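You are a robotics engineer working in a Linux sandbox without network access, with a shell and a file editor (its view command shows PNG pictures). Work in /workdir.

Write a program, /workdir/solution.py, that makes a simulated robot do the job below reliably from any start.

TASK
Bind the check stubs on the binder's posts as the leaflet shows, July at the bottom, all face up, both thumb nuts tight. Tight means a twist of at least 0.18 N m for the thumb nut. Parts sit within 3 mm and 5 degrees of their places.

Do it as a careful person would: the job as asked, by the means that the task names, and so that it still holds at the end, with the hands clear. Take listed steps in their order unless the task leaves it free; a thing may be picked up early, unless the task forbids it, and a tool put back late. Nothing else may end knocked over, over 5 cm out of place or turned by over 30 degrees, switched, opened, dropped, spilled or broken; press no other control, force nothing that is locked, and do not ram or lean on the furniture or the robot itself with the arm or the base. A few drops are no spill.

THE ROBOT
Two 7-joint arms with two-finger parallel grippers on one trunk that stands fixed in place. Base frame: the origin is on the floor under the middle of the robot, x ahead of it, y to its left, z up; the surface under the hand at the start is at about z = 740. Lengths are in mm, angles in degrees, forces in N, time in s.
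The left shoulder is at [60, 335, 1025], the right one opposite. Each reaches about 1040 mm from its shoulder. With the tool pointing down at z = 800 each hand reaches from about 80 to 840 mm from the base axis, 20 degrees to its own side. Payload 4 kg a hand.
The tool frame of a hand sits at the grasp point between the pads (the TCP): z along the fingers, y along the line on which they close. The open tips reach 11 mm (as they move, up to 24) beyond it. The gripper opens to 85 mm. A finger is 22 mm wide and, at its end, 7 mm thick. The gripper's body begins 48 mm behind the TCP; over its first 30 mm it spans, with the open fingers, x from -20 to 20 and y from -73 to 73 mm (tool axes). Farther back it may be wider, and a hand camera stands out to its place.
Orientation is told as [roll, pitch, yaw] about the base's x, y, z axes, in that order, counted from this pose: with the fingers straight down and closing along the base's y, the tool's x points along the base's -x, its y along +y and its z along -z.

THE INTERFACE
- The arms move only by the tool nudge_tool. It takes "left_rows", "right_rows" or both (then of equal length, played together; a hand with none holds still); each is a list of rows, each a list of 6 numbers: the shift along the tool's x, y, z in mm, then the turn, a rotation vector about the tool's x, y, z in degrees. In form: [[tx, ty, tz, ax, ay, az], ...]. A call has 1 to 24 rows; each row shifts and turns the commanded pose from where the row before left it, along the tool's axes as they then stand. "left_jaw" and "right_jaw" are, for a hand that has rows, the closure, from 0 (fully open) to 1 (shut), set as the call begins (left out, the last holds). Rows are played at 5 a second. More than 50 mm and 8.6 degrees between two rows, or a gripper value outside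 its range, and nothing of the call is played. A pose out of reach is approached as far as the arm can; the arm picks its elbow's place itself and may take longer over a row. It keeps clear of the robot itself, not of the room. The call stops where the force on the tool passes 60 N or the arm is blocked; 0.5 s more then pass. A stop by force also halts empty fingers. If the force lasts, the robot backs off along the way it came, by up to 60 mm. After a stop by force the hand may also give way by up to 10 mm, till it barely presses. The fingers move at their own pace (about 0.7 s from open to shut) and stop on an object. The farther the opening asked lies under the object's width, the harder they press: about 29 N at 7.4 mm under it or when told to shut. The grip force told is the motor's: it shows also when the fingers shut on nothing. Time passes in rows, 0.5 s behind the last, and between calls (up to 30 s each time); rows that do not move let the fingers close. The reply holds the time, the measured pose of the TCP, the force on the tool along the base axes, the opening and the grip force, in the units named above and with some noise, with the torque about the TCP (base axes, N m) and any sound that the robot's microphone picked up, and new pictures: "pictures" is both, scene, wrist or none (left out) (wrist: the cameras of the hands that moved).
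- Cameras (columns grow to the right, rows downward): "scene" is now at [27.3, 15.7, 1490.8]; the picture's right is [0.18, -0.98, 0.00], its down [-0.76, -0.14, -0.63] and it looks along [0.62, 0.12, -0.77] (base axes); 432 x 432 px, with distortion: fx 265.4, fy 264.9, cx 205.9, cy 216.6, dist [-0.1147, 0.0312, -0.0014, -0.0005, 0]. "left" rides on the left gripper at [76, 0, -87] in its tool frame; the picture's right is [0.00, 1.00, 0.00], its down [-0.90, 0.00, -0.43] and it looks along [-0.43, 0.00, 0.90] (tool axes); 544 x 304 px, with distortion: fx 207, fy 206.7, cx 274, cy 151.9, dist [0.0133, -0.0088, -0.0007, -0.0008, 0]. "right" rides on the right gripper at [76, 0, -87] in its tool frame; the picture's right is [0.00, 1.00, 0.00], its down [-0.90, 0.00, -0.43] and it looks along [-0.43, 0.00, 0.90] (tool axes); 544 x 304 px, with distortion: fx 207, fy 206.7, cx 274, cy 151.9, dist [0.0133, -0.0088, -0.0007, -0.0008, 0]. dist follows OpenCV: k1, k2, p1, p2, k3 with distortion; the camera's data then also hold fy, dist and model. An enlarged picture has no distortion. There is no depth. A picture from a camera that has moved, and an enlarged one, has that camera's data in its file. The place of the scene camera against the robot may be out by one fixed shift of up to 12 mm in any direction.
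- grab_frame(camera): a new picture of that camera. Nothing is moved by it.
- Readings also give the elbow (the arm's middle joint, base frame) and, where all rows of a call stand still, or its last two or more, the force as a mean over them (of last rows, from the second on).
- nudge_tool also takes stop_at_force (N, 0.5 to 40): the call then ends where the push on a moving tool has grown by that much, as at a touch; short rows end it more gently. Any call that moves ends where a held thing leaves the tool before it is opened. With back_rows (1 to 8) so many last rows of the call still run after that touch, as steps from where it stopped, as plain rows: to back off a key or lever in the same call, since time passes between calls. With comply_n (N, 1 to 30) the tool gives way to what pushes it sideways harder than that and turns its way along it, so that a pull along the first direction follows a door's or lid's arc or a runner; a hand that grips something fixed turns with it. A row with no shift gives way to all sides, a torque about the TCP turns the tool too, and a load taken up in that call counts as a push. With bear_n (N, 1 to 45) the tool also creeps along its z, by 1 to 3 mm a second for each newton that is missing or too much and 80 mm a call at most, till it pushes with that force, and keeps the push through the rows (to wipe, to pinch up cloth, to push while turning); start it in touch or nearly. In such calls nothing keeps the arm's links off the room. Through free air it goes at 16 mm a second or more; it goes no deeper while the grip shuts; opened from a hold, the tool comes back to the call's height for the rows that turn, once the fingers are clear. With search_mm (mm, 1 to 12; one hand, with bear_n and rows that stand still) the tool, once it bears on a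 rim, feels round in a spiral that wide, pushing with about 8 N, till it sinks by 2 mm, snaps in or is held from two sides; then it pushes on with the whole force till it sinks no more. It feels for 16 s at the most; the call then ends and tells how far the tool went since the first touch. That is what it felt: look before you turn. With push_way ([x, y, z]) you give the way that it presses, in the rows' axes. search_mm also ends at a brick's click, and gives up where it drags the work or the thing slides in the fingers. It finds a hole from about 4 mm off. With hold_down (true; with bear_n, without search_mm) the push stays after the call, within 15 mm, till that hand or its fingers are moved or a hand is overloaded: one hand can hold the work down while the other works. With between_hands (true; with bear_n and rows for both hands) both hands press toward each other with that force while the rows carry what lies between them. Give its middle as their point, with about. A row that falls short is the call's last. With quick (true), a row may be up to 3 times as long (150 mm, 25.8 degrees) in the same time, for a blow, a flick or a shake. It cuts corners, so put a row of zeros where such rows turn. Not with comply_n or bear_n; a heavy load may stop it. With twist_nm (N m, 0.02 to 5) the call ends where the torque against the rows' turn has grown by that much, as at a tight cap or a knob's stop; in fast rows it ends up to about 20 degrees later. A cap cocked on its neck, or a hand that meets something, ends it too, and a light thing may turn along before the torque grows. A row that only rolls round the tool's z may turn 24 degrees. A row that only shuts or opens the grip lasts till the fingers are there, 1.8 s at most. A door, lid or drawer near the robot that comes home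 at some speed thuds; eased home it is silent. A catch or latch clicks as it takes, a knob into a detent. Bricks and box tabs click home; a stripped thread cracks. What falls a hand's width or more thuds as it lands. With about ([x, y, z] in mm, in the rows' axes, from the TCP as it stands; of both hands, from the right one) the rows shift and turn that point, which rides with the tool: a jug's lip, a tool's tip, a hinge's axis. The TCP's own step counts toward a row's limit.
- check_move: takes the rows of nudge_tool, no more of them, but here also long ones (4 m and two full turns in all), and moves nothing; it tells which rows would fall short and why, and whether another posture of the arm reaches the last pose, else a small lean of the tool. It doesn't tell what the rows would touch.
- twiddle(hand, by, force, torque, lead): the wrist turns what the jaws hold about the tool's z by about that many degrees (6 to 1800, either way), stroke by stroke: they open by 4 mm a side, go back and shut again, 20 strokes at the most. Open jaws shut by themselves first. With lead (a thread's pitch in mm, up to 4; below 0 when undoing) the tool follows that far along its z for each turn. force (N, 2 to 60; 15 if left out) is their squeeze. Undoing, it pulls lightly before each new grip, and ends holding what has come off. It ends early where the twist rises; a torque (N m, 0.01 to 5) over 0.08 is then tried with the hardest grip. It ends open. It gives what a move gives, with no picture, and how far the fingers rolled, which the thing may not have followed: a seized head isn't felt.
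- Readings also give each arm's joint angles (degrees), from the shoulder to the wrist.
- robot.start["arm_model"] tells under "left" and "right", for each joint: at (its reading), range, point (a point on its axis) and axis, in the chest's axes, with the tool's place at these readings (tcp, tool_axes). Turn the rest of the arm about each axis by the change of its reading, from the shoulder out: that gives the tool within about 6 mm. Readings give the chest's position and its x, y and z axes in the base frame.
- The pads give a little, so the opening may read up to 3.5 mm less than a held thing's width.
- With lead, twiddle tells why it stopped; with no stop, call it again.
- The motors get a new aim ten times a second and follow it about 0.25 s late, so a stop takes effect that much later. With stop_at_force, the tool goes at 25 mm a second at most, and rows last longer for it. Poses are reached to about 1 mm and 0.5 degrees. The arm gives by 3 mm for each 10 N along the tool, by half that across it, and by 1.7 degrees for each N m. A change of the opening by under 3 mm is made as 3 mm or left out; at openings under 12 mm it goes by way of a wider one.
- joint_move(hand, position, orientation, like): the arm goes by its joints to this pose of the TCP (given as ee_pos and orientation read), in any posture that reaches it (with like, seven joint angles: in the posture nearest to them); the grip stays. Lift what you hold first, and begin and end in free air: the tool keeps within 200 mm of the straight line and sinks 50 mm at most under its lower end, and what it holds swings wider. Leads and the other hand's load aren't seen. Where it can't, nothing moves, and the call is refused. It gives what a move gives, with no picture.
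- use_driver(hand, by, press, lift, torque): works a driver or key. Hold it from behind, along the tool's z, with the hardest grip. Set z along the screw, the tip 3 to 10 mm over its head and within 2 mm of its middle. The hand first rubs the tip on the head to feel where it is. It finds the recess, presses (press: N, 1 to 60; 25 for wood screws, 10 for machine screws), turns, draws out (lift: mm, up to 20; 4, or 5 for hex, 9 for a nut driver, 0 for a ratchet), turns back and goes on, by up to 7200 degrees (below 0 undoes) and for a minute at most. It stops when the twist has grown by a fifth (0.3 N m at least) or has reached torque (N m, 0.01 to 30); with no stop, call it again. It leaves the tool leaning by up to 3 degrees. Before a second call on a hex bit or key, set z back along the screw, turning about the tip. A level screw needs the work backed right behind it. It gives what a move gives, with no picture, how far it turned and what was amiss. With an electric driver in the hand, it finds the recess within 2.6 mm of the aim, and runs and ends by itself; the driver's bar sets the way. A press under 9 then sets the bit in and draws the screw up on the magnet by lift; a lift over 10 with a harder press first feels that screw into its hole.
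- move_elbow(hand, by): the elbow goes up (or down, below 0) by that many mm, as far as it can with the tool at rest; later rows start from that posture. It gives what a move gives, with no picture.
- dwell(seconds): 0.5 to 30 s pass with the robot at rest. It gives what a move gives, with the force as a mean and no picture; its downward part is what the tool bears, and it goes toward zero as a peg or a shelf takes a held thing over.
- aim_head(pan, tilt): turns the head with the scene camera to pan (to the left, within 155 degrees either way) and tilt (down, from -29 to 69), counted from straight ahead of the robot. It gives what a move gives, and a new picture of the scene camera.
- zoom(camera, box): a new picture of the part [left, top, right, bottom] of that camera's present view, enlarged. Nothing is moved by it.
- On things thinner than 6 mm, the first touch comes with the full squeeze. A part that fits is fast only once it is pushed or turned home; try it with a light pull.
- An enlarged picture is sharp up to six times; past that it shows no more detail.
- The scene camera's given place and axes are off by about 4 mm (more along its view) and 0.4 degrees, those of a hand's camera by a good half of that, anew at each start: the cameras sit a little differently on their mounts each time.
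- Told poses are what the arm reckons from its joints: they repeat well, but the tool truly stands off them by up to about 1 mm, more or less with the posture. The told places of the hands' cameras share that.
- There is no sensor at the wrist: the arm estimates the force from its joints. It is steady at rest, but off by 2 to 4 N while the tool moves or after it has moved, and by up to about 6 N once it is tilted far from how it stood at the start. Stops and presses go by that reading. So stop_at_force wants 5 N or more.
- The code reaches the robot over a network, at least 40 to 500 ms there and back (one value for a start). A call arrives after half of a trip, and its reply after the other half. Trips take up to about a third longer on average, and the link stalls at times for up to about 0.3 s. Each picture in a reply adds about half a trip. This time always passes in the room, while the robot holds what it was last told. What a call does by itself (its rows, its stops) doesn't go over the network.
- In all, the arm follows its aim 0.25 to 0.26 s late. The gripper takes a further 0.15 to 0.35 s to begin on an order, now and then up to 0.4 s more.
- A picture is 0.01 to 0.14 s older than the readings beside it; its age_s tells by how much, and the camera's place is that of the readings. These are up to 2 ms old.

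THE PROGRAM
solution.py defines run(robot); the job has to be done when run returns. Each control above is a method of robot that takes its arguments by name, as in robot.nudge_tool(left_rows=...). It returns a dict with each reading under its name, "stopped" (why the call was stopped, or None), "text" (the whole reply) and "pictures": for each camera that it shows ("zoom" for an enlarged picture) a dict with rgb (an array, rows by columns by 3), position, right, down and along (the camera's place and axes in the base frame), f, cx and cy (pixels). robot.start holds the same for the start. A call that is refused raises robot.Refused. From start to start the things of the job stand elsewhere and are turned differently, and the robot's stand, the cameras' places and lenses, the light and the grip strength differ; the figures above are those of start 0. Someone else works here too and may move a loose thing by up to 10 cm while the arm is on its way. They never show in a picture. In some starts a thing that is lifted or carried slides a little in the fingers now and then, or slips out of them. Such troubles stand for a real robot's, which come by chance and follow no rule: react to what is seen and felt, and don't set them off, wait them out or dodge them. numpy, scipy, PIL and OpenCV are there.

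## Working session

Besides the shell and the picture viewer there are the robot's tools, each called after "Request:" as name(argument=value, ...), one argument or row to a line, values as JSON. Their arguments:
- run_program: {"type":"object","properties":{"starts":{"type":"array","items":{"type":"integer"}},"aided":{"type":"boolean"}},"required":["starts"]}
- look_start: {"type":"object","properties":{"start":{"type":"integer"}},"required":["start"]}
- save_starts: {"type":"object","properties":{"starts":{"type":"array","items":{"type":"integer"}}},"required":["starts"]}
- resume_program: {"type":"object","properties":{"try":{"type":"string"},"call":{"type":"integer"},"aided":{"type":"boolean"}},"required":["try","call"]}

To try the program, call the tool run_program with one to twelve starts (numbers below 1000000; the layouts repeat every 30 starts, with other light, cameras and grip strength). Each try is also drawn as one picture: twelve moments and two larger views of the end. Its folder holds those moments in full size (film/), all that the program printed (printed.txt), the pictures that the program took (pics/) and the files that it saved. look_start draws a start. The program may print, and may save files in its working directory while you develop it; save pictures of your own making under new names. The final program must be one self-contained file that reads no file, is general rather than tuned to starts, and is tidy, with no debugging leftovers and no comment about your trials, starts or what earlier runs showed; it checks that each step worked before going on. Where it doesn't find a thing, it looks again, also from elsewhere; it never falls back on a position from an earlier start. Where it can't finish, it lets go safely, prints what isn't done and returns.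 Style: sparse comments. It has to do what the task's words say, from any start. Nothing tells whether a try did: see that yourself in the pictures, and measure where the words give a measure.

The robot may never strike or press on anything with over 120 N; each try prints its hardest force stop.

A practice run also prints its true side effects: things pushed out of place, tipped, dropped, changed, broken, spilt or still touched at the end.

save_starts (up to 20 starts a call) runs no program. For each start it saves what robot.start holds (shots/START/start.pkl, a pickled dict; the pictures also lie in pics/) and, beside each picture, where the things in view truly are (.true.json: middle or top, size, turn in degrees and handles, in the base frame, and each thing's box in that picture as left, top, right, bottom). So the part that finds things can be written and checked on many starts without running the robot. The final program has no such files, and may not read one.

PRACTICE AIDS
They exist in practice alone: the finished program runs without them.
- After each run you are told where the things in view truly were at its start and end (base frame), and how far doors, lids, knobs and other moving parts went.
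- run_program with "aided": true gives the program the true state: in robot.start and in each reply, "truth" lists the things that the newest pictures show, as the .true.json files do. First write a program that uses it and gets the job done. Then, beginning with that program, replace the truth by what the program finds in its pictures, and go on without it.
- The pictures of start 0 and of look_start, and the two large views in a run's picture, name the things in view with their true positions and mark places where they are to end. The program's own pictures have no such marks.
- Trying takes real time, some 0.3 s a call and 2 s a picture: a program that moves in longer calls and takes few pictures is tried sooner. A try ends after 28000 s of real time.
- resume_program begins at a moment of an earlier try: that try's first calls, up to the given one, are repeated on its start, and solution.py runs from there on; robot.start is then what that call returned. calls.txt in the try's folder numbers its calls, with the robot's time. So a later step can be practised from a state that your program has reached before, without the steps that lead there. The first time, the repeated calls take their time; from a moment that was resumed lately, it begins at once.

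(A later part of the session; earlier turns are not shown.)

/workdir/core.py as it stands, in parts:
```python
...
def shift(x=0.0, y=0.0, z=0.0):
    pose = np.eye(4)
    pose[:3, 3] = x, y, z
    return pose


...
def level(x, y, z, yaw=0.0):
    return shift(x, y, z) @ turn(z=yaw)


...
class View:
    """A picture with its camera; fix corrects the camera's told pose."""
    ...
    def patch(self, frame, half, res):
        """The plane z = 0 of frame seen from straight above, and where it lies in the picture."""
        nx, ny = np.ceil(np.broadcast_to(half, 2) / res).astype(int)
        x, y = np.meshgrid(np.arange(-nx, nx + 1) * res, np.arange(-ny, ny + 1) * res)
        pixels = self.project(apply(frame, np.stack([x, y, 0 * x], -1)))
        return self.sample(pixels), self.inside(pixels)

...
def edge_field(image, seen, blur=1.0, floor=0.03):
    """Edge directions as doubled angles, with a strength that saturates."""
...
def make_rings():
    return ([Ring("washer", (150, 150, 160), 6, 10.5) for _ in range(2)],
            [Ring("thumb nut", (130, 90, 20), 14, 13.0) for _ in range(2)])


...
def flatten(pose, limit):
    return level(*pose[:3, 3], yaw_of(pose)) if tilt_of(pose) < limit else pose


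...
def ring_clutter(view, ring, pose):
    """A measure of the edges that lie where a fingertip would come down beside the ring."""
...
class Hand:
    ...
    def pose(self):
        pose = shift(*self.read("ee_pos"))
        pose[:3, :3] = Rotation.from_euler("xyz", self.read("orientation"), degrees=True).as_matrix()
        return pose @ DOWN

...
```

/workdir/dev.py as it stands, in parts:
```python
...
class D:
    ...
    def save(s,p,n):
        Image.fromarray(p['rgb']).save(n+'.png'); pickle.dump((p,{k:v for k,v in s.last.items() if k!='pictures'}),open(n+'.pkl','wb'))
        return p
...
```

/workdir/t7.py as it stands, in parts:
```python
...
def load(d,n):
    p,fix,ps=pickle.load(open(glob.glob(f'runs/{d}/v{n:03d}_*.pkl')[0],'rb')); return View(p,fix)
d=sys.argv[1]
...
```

View /workdir/pics/a.png

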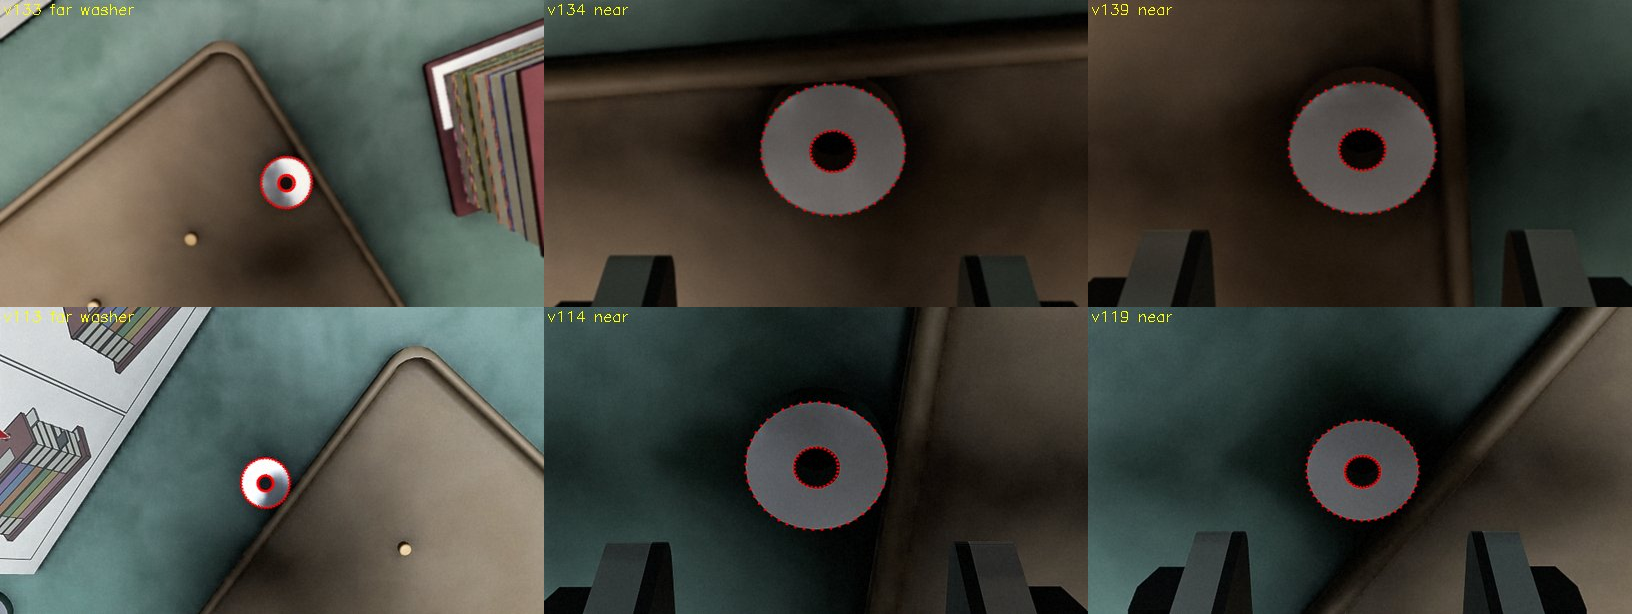

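```bash
cd /workdir && cat > t9.py <<'E'
import pickle,numpy as np,core,glob,re,sys
from core import *
from PIL import Image
W,N=make_rings()
def load(d,n):
    p,fix,ps=pickle.load(open(glob.glob(f'runs/{d}/v{n:03d}_*.pkl')[0],'rb')); return View(p,fix),ps
out=[]
for d,n in (('029_start4',133),('029_start7',113),('029_start7',118),('029_start4',138)):
    view,ps=load(d,n); ring=W[0]; pose=flatten(ps[0],90)
    floor = level(*pose[:2, 3], pose[2, 3] - ring.thick / 2)
    image, seen = view.patch(floor, 36, 0.5)
    strength = np.linalg.norm(edge_field(image, seen, 1.5, 0.05), axis=2) + 0.3 * ~seen
    c=ring_clutter(view,ring,pose)
    print([round(min(c(level(*pose[:3,3],y)@shift(a)) for a in (0,4,-4)),3) for y in range(0,180,15)])
    out.append(np.vstack([np.clip(image,0,255),np.dstack([strength*300]*3).clip(0,255)]))
Image.fromarray(np.uint8(np.hstack(out))).resize((4*290,580)).save('pics/a.png')
E
python3 t9.py; grep -v "tip\|locate\|colour\|held\|miss " runs/029_start1/log.txt | awk '$1>170 && $1<364' | cut -c1-250 | sed 's/| right joints allow.*//' | head -32
```

```text
[np.float64(0.319), np.float64(0.322), np.float64(0.33), np.float64(0.336), np.float64(0.316), np.float64(0.286), np.float64(0.258), np.float64(0.274), np.float64(0.298), np.float64(0.324), np.float64(0.329), np.float64(0.321)]
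[np.float64(0.293), np.float64(0.326), np.float64(0.36), np.float64(0.361), np.float64(0.34), np.float64(0.334), np.float64(0.324), np.float64(0.321), np.float64(0.339), np.float64(0.351), np.float64(0.322), np.float64(0.301)]
[np.float64(0.294), np.float64(0.322), np.float64(0.359), np.float64(0.364), np.float64(0.344), np.float64(0.337), np.float64(0.33), np.float64(0.328), np.float64(0.347), np.float64(0.355), np.float64(0.325), np.float64(0.305)]
[np.float64(0.296), np.float64(0.294), np.float64(0.306), np.float64(0.325), np.float64(0.299), np.float64(0.27), np.float64(0.242), np.float64(0.263), np.float64(0.292), np.float64(0.32), np.float64(0.298), np.float64(0.291)]
 173.7 far August stubs [327.1 350.0 763.0 -89.9 0.62] v036
 181.6 near [327.1 350.0 762.9 -89.9 0.17] 0.91 0.94 v037
 187.2 down -1.83 [2.40 1.60 0.20] - 
 191.1 shut 54.0 26.4 [0.60 0.20 -0.70] 
 196.1 missed [406.1 187.1 805.0 71.3 0.22] 94.4 [-0.12 -0.38 -0.20 -0.39 -0.25 0.27]  | left joints allow a turn about the tool's z of: [320.0, -190.0]
 196.1 TROUBLE   TRUE [328.0 348.0 757.0 -92.0 0]
 207.9 seated [0.16 0.86 1.14 0.00 0.00 0.22] 0.74 [118.7 62.8 91.3] 1.09 0.17 v038
 213.1 seated [0.60 0.94 0.95 0.00 0.00 0.06] 0.84 [123.2 69.6 96.5] 1.05 0.17 v041
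 217.5 survey [0 1 1 1 1 1 1 2 1 3 3 3 3] v042
 231.4 far August stubs [327.1 348.0 762.9 -92.3 0.42] v043
 239.2 near [327.1 348.0 762.9 -92.3 0.11] 0.91 0.96 v044
 244.9 down -0.86 [0.00 1.50 -0.20] - 
 248.9 shut 54.0 26.3 [-0.30 -0.80 -0.20] 
 267.1 enter 0.17 5.27 [0.23 0.11 -5.27 0.00 0.00 -0.20] [-0.10 1.40 -0.20] 
 271.9 low 1.13 [0.10 0.00 0.00] 54.0 - 
 276.3 seated [0.21 0.66 0.75 0.00 0.00 0.17] 0.85 [125.9 110.6 42.2] 0.17 1.08 v050
 284.3 far September stubs [308.5 -172.3 764.2 -90.6 0.62] v051
 292.3 near [308.4 -173.9 764.1 -90.7 1.03] 0.84 0.73 v052
 297.9 down -1.29 [0.40 -2.10 0.20] - 
 301.5 shut 54.0 26.4 [0.40 0.00 -0.80] 
 308.7 missed [345.2 -139.7 805.0 -109.3 0.10] 143.7 [-0.52 0.26 -0.60 -0.11 -0.01 -0.13]  
 308.7 TROUBLE   TRUE [319.0 -162.0 758.0 -38.0 16]
 321.9 seated [0.01 0.44 2.52 0.00 0.00 0.13] 0.83 [118.1 104.1 41.9] 1.03 0.21 v053
 329.0 survey [0 0 1 2 1 1 1 2 1 3 3 3 3] v056
 343.6 far September stubs [319.2 -163.3 764.6 -38.3 9.91] v057
 351.5 near [318.5 -164.4 762.9 -38.5 15.8] 0.78 0.88 v058
 359.8 down -0.06 [-0.70 1.50 1.60] - 
 360.8 missed [316.5 -167.1 774.9 141.5 15.8] 251.7 [0.64 -0.82 3.69 -0.11 0.03 0.06]  | right hand out of reach, approached as far as the arm can: row 1 (row 1: joint 4 at its end (1 is at the shoulder); short by 4.0 mm and 0.0 degrees) | right join
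 363.0 shut 54.0 26.9 [0.00 -1.30 3.70] 
```

View /workdir/pics/a.png

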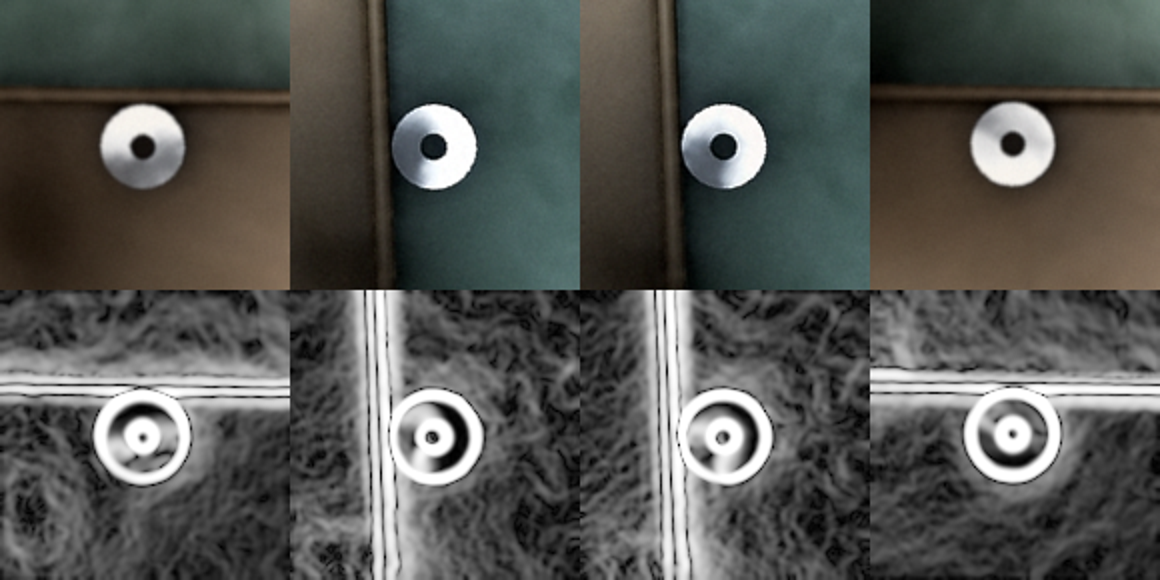

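```bash
cd /workdir && ls && wc -l src/*.py
```

```text
__pycache__
build.py
core.py
dbg.py
dev.py
ed.py
exp1.py
exp2.py
exp3.py
exp4.py
exp5.py
exp6.py
exp7.py
exp8.py
final.py
inject.py
m.py
m1.py
mont.py
pics
runs
shots
solution.py
src
src_v1
start0
t1.py
t2.py
t3.py
t4.py
t5.py
t6.py
t7.py
t8.py
t9.py
tr.py
viz.py
   77 src/10_geom.py
    3 src/15_dbg.py
  262 src/20_view.py
   94 src/30_things.py
  200 src/35_survey.py
  145 src/40_hand.py
  622 src/50_job.py
 1403 total
```

```bash
cd /workdir && cat src/10_geom.py src/15_dbg.py src/20_view.py src/30_things.py
```

```text
"""Binds check stubs, dividers, cover, washers and thumb nuts on a two-post binder."""
from contextlib import suppress

import cv2
import numpy as np
from scipy import ndimage
from scipy.optimize import least_squares, linear_sum_assignment
from scipy.spatial.transform import Rotation

TABLE = 740.0
POST_TOP = TABLE + 100.0
BASE_TOP = TABLE + 7.5
BAR_TOP = TABLE + 12.0
NUT_START = POST_TOP - 7.0
POST_X = 40.0
POSTS = (-POST_X, POST_X)
HOLE_Y = 16.0
MAROON = (140, 81, 92)
DOWN = np.diag([-1.0, 1.0, -1.0, 1.0])


# ---------------------------------------------------------------- poses (4 x 4, mm and degrees)

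def shift(x=0.0, y=0.0, z=0.0):
    pose = np.eye(4)
    pose[:3, 3] = x, y, z
    return pose


def turn(x=0.0, y=0.0, z=0.0):
    pose = np.eye(4)
    pose[:3, :3] = Rotation.from_rotvec([x, y, z], degrees=True).as_matrix()
    return pose


def twist(step):
    return shift(*step[:3]) @ turn(*step[3:])


def untwist(pose):
    return np.r_[pose[:3, 3], Rotation.from_matrix(pose[:3, :3]).as_rotvec(degrees=True)]


def level(x, y, z, yaw=0.0):
    return shift(x, y, z) @ turn(z=yaw)


def apply(pose, points):
    return np.asarray(points, float) @ pose[:3, :3].T + pose[:3, 3]


def yaw_of(pose):
    return np.degrees(np.arctan2(-pose[0, 1], pose[1, 1]))


def tilt_of(pose):
    return np.degrees(np.arccos(min(1.0, abs(pose[2, 2]))))


def lean_and_yaw(tool):
    """A tool's lean from straight down, as a rotation vector, and its yaw without that lean."""
    axis = np.cross((0, 0, -1), tool[:3, 2])
    lean = axis / max(np.linalg.norm(axis), 1e-9) * tilt_of(tool)
    return lean, yaw_of(turn(*-lean) @ tool)


def apart(a, b):
    return np.linalg.norm(a[:2, 3] - b[:2, 3])


def wrap(angle):
    return (angle + 180.0) % 360.0 - 180.0


inv = np.linalg.inv


def note(*a, **k):  # DBG
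    import dbg  # DBG
    dbg.note(*a, **k)  # DBG
# ---------------------------------------------------------------- pictures

def camera_pose(picture):
    pose = shift(*picture["position"])
    axes = np.column_stack([picture["right"], picture["down"], picture["along"]])
    pose[:3, :3] = Rotation.from_matrix(axes).as_matrix()
    return pose


class View:
    """A picture with its camera; fix corrects the camera's told pose."""

    def __init__(self, picture, fix=np.eye(4)):
        self.picture = picture
        self.told = camera_pose(picture)
        self.pose = self.told @ fix
        self.eye = self.pose[:3, 3]
        self.rgb = np.asarray(picture["rgb"], np.float32)
        self.size = np.array(self.rgb.shape[1::-1])
        self.focal = np.array([picture["f"], picture.get("fy", picture["f"])])
        self.centre = np.array([picture["cx"], picture["cy"]])
        self.dist = picture.get("dist", np.zeros(5))

    def project(self, points, pose=None):
        local = apply(inv(self.pose if pose is None else pose), points)
        flat = np.clip(local[..., :2] / np.maximum(local[..., 2:], 1.0), -2.0, 2.0)
        x, y = flat[..., 0], flat[..., 1]
        k1, k2, p1, p2, _ = self.dist
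        r2 = x * x + y * y
        gain = 1 + k1 * r2 + k2 * r2 * r2
        bent = np.stack([x * gain + 2 * p1 * x * y + p2 * (r2 + 2 * x * x),
                         y * gain + 2 * p2 * x * y + p1 * (r2 + 2 * y * y)], -1)
        return bent * self.focal + self.centre

    def matrix(self):
        (fx, fy), (cx, cy) = self.focal, self.centre
        return np.array([[fx, 0, cx], [0, fy, cy], [0, 0, 1]]) @ self.told[:3, :3].T

    def inside(self, pixels):
        return np.all((pixels >= 1) & (pixels <= self.size - 2), -1)

    def sample(self, pixels):
        maps = pixels.astype(np.float32)
        return cv2.remap(self.rgb, maps[..., 0], maps[..., 1], cv2.INTER_CUBIC,
                         borderMode=cv2.BORDER_REPLICATE)

    def patch(self, frame, half, res):
        """The plane z = 0 of frame seen from straight above, and where it lies in the picture."""
        nx, ny = np.ceil(np.broadcast_to(half, 2) / res).astype(int)
        x, y = np.meshgrid(np.arange(-nx, nx + 1) * res, np.arange(-ny, ny + 1) * res)
        pixels = self.project(apply(frame, np.stack([x, y, 0 * x], -1)))
        return self.sample(pixels), self.inside(pixels)

    def cast(self, frame, points):
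        """Where points given in frame appear on its plane z = 0."""
        eye = apply(inv(frame), self.eye)
        return (eye + (points - eye) * eye[2] / (eye[2] - points[..., 2:]))[..., :2]

    def grain(self, point):
        """Millimetres per pixel at a point."""
        return np.linalg.norm(point - self.eye) / self.focal[0]


# An outline is an array of short segments: (n, 2 ends, xyz).

def line(a, b, step=1.0):
    count = max(2, int(np.linalg.norm(np.subtract(a, b)) / step))
    points = np.linspace(a, b, count + 1)
    return np.stack([points[:-1], points[1:]], 1)


def circle(radius, centre=(0, 0, 0), count=48, start=0.0, end=360.0):
    angle = np.radians(np.linspace(start, end, count + 1))
    points = radius * np.stack([np.cos(angle), np.sin(angle), 0 * angle], -1) + centre
    return np.stack([points[:-1], points[1:]], 1)


def polygon(corners, step=2.0):
    corners = [(x, y, 0.0) for x, y in corners]
    return np.concatenate([line(a, b, step) for a, b in zip(corners, corners[1:] + corners[:1])])


def rectangle(half_x, half_y, step=2.0):
    return polygon([(-half_x, -half_y), (half_x, -half_y), (half_x, half_y), (-half_x, half_y)], step)


def tone(rgb):
    return np.log(np.maximum(rgb, 0) + 30.0)


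def edge_field(image, seen, blur=1.0, floor=0.03):
    """Edge directions as doubled angles, with a strength that saturates."""
    smooth = cv2.GaussianBlur(tone(image), (0, 0), blur)
    gx, gy = np.gradient(smooth, axis=1), np.gradient(smooth, axis=0)
    xx, yy, xy = (gx * gx).sum(2), (gy * gy).sum(2), (gx * gy).sum(2)
    strength = np.sqrt(xx + yy) + 1e-6
    gain = seen / (strength * (strength + floor))
    return np.dstack([(xx - yy) * gain, 2 * xy * gain]).astype(np.float32)


def stencil(segments, res, half):
    middle, along = segments.mean(1) / res + half, segments[:, 1] - segments[:, 0]
    angle = 2 * np.arctan2(along[:, 0], -along[:, 1])
    value = np.stack([np.cos(angle), np.sin(angle)], -1) / len(segments)
    kernel = np.zeros((2 * half + 2, 2 * half + 2, 2), np.float32)
    base, part = np.floor(middle).astype(int), middle % 1
    for dx, dy in ((0, 0), (0, 1), (1, 0), (1, 1)):
        weight = np.abs(1 - dx - part[:, 0]) * np.abs(1 - dy - part[:, 1])
        np.add.at(kernel, (base[:, 1] + dy, base[:, 0] + dx), value * weight[:, None])
    return kernel[:-1, :-1]


def match_map(view, frame, outline, reach, res, turns=(0.0,), floor=0.03):
    """How well the outline fits at each turn and shift within the plane of frame."""
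    shapes = [view.cast(frame, apply(turn(z=angle), outline)) for angle in turns]
    half = int(max(np.abs(shape).max() for shape in shapes) / res) + 2
    steps = np.ceil(np.broadcast_to(reach, 2) / res)
    image, seen = view.patch(frame, (steps + half - 0.5) * res, res)
    field = edge_field(image, seen, floor=floor)
    return np.stack([cv2.matchTemplate(field, stencil(shape, res, half), cv2.TM_CCORR)
                     for shape in shapes])


def peak_shift(index, shape, res):
    return shift(*((np.array(index[::-1]) - (np.array(shape[::-1]) - 1) / 2) * res))


def search(view, frame, outline, reach, res, turns=(0.0,), floor=0.03):
    scores = match_map(view, frame, outline, reach, res, turns, floor)
    k, *index = np.unravel_index(scores.argmax(), scores.shape)
    return frame @ peak_shift(index, scores.shape[1:], res) @ turn(z=turns[k]), scores.max()


def candidates(view, frame, outline, reach, res, turns, spacing, count):
    """The best separate matches of a flat outline, as (pose, score)."""
    scores = match_map(view, frame, outline, reach, res, turns)
    best, angle = scores.max(0), scores.argmax(0)
    tops = np.argwhere(best == ndimage.maximum_filter(best, 2 * int(spacing / res) + 1))
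    tops = tops[np.argsort(-best[tuple(tops.T)])[:count]]
    return [(frame @ peak_shift(top, best.shape, res) @ turn(z=turns[angle[tuple(top)]]), best[tuple(top)])
            for top in tops]


def colour_at(view, pose, points):
    pixels = view.project(apply(pose, points))
    return np.median(view.sample(pixels[None])[0], 0)


def colour_gap(a, b):
    """How unlike two colours are, whatever the exposure."""
    a, b = np.clip(a, 0, 255), np.clip(b, 0, 255)
    ratio = np.log((a + 10.0) / (b + 10.0)) - 0.3 * np.log((270.0 - a) / (270.0 - b))
    return np.sqrt(3) * ratio.std(-1) + 0.15 * np.abs(ratio.mean(-1))


def edge_hits(view, pose, outline, span):
    """For each segment: its middle, its normal in the picture and the best edge near it."""
    middle = outline.mean(1)
    world = apply(pose, middle)
    ends = view.project(apply(pose, outline))
    along = ends[:, 1] - ends[:, 0]
    normal = along[:, ::-1] * [1, -1] / np.linalg.norm(along, axis=1, keepdims=True)
    grain = np.linalg.norm(world - view.eye, axis=1) / view.focal[0]
    pixel = view.project(world)
    reach = max(span / grain.mean(), 1.5)
    steps = np.arange(-int(2 * reach) - 4, int(2 * reach) + 5) * 0.5
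    profile = sum(tone(view.sample((pixel + k * along)[:, None] + steps[:, None] * normal[:, None]))
                  for k in (-0.4, -0.2, 0.0, 0.2, 0.4)) / 5
    slope = np.linalg.norm(ndimage.gaussian_filter1d(profile, 1.6, axis=1, order=1), axis=2) * 2
    crest = np.zeros_like(slope, bool)
    crest[:, 2:-2] = (slope[:, 2:-2] >= slope[:, 1:-3]) & (slope[:, 2:-2] > slope[:, 3:-1])
    merit = crest * slope / (slope + 0.04) * np.exp(-0.5 * (steps / reach) ** 2)
    best = np.clip(merit.argmax(1), 1, len(steps) - 2)
    a, b, c = (slope[np.arange(len(best)), best + k] for k in (-1, 0, 1))
    offset = steps[best] + 0.25 * np.clip((a - c) / np.minimum(a - 2 * b + c, -1e-9), -1, 1)
    weight = view.inside(pixel) * (merit.max(1) > 0) * b * b / (b * b + 0.02 ** 2)
    return middle, normal, pixel + offset[:, None] * normal, weight, grain


def edge_errors(view, pose, hits, camera=None):
    middle, normal, target, _, grain = hits
    return ((view.project(apply(pose, middle), camera) - target) * normal).sum(1) * grain


SLIDE = (5, 5, 0, 0, 0, 0)
FLAT = (5, 5, 0, 0, 0, 5)


def fit(sights, pose, slack, spans):
    """Fits a pose to the edges in (view, outline) pairs; slack is its leeway per axis.

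    Returns the pose and the share of the outlines that lies on edges."""
    slack = np.array(slack, float)
    free = np.flatnonzero(slack)
    step = np.zeros(6)
    for span in spans:
        hits = [edge_hits(view, pose @ twist(step), outline, span) for view, outline in sights]
        weight = np.concatenate([hit[3] for hit in hits])
        scale = np.maximum(span / 3, 0.5 * np.concatenate([hit[4] for hit in hits]))

        def errors(trial):
            return np.concatenate([edge_errors(view, pose @ twist(trial), hit)
                                   for (view, _), hit in zip(sights, hits)]) / scale

        slopes = np.column_stack([errors(step + 0.01 * np.eye(6)[k]) for k in free])
        error = errors(step)
        slopes = (slopes - error[:, None]) / 0.01
        change = np.zeros(len(free))
        for _ in range(6):
            trust = weight / (1 + (error + slopes @ change) ** 2) ** 2
            normal = slopes.T @ (trust[:, None] * slopes) + np.diag(slack[free] ** -2)
            change = -np.linalg.solve(normal, slopes.T @ (trust * error) + step[free] / slack[free] ** 2)
        step[free] += change
    return pose @ twist(step), float(np.mean(weight * (np.abs(errors(step)) < 2)))


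def crossing(sights):
    """The point nearest to the lines of sight in (view, pose) pairs."""
    rays = [pose[:3, 3] - view.eye for view, pose in sights]
    across = [np.eye(3) - np.outer(ray, ray) / (ray @ ray) for ray in rays]
    return np.linalg.solve(sum(across), sum(a @ view.eye for a, (view, _) in zip(across, sights)))


def enlarge(robot, camera, pixels, size):
    """A picture of a camera, enlarged to the given pixels."""
    low, high = pixels.min(0), pixels.max(0)
    half = size / 2 * np.clip(((high - low) / size).max(), 1 / 6, 1.0)
    middle = np.clip((low + high) / 2, half, size - half)
    box = np.round(np.r_[middle - half, middle + half]).astype(int)
    return robot.zoom(camera=camera, box=box.tolist())["pictures"]["zoom"]


def exposure(whole, piece):
    """The gain that gives an enlarged picture the colours of the whole one."""
    pixels = np.mgrid[8:piece.size[0]:16, 8:piece.size[1]:16].T
    rays = np.dstack([pixels, np.ones(pixels.shape[:2])]) @ inv(piece.matrix()).T
    there = whole.sample(whole.project(piece.eye + 1000 * rays, whole.told))
    return np.median((there + 5) / (piece.sample(pixels) + 5), (0, 1))


def panorama(robot, camera, whole, points, focal):
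    """One picture of a region at the given focal length, joined from enlarged ones."""
    power = focal / whole.focal[0]
    tile = whole.size / power
    pixels = np.clip(whole.project(points), 0, whole.size)
    low = np.minimum(pixels.min(0), whole.size - tile)
    high = np.maximum(pixels.max(0), low + tile)
    size = ((high - low) * power).astype(int)
    cx, cy = (whole.centre - low) * power
    joined = dict(whole.picture, rgb=np.zeros((size[1], size[0], 3), np.uint8), dist=np.zeros(5),
                  f=focal, fy=focal, cx=cx, cy=cy)
    counts = np.ceil((high - low) / (0.93 * tile) - 0.08).astype(int)
    for y in np.linspace(low[1], high[1] - tile[1], counts[1]):
        for x in np.linspace(low[0], high[0] - tile[0], counts[0]):
            piece = View(enlarge(robot, camera, np.array([[x, y], [x, y] + tile]), whole.size))
            warp = View(joined).matrix() @ inv(piece.matrix())
            cover = cv2.warpPerspective(np.ones(piece.size[::-1], np.float32), warp, size) > 0.999
            rgb = cv2.warpPerspective(piece.rgb, warp, size)[cover]
            joined["rgb"][cover] = np.clip(rgb * exposure(whole, piece), 0, 255)
    return joined


# ---------------------------------------------------------------- the things

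def grid(half_x, half_y, step):
    x, y = np.meshgrid(np.arange(-half_x, half_x + 0.1, step), np.arange(-half_y, half_y + 0.1, step))
    return np.column_stack([x.ravel(), y.ravel(), 0 * x.ravel()])


def corners(pose, half, margin=0.0):
    x, y = np.add(half, margin)
    return apply(pose, [(-x, -y, 0), (x, -y, 0), (x, y, 0), (-x, y, 0)])


class Sheet:
    """A flat part. Its frame is the middle of its face, with the holes toward +y."""

    def __init__(self, name, colour, thick, half=(62.5, 27.0), tab=0):
        self.name, self.colour, self.thick, self.half = name, colour, thick, half
        self.width = 2 * half[1]
        self.holes = np.concatenate([circle(3.75, (x, HOLE_Y, 0), 32) for x in (-POST_X, POST_X)])
        border = rectangle(*half)
        x, y, _ = border.mean(1).T
        self.border = border[(x < half[0] - 0.1) | (y * tab <= 0)]
        self.outline = np.concatenate([self.border, self.holes])
        self.flanks = np.concatenate([border[np.abs(y) > half[1] - 0.1], self.holes])
        self.face = grid(56, 22, 4)
        self.depth = min(8.0, thick + 2.5)
        self.squeeze = self.width - (8 if thick > 5 else 4)
        self.res = 1.0
        self.gape = self.width + 11
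        self.slack = (5, 5, 8, 5, 5, 5)
        self.tint = self.home = None


class Base:
    """The binder's back, with the silver strip that bears the posts."""
    name, colour, half = "binder", MAROON, (68.5, 33.0)
    border = rectangle(*half)
    outline = np.concatenate([border, line((-67, 6, 0), (67, 6, 0), 2)])
    face = grid(60, 12, 4) - (0, 15, 0)


class Ring:
    """A washer or a nut. Its frame is the middle of its upper face."""

    def __init__(self, name, colour, thick, radius):
        self.name, self.colour, self.thick, self.half = name, colour, thick, (radius, radius)
        self.width = 2 * radius
        self.holes = circle(3.3, count=32)
        self.border = circle(radius, count=48)
        self.outline = self.flanks = np.concatenate([self.border, self.holes])
        self.face = circle(0.65 * radius)[:, 0]
        self.depth = min(thick + 1.0, 12.5)
        self.squeeze = 0.0
        self.res = 0.35
        self.gape = self.width + 11
        self.slack = (5, 5, 8, 3, 3, 0)
        self.home = None


def make_sheets():
    return [Sheet("July stubs", (230, 160, 200), 11),
            Sheet("August stubs", (235, 224, 120), 11),
            Sheet("September stubs", (131, 207, 158), 11),
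            Sheet("third quarter divider", (80, 88, 104), 2, tab=-1),
            Sheet("October stubs", (240, 176, 107), 11),
            Sheet("November stubs", (114, 183, 240), 11),
            Sheet("December stubs", (185, 151, 235), 11),
            Sheet("fourth quarter divider", (241, 245, 248), 2, tab=1),
            Sheet("cover", MAROON, 4, (63.5, 28.0))]


def make_rings():
    return ([Ring("washer", (150, 150, 160), 6, 10.5) for _ in range(2)],
            [Ring("thumb nut", (130, 90, 20), 14, 13.0) for _ in range(2)])


def post_outline(view, tip):
    """The flat tip of a post, its chamfer and the flanks of its thread, in the tip's frame."""
    eye = apply(inv(tip), view.eye)
    slant = np.hypot(eye[0], eye[1]) / eye[2]
    arc = np.degrees(np.arcsin(min(1.0, 0.5 / max(slant, 0.01))))
    count = int(arc / 8) + 1
    pieces = [circle(2.0, count=40), circle(3.0, (0, 0, -2), count, 90, 90 + arc),
              circle(3.0, (0, 0, -2), count, 270 - arc, 270)]
    pieces += [line((0, side, -2), (0, side, -12), 0.3 / np.clip(slant, 0.05, 0.8)) for side in (-3, 3)]
    return apply(turn(z=np.degrees(np.arctan2(eye[1], eye[0]))), np.concatenate(pieces))


def find_tip(view, tip, reach):
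    res = max(0.12, 0.8 * view.grain(tip[:3, 3]))
    tip, _ = search(view, tip, post_outline(view, tip), reach, res)
    return fit([(view, post_outline(view, tip))], tip, SLIDE, (0.4, 0.25, 0.2))
```

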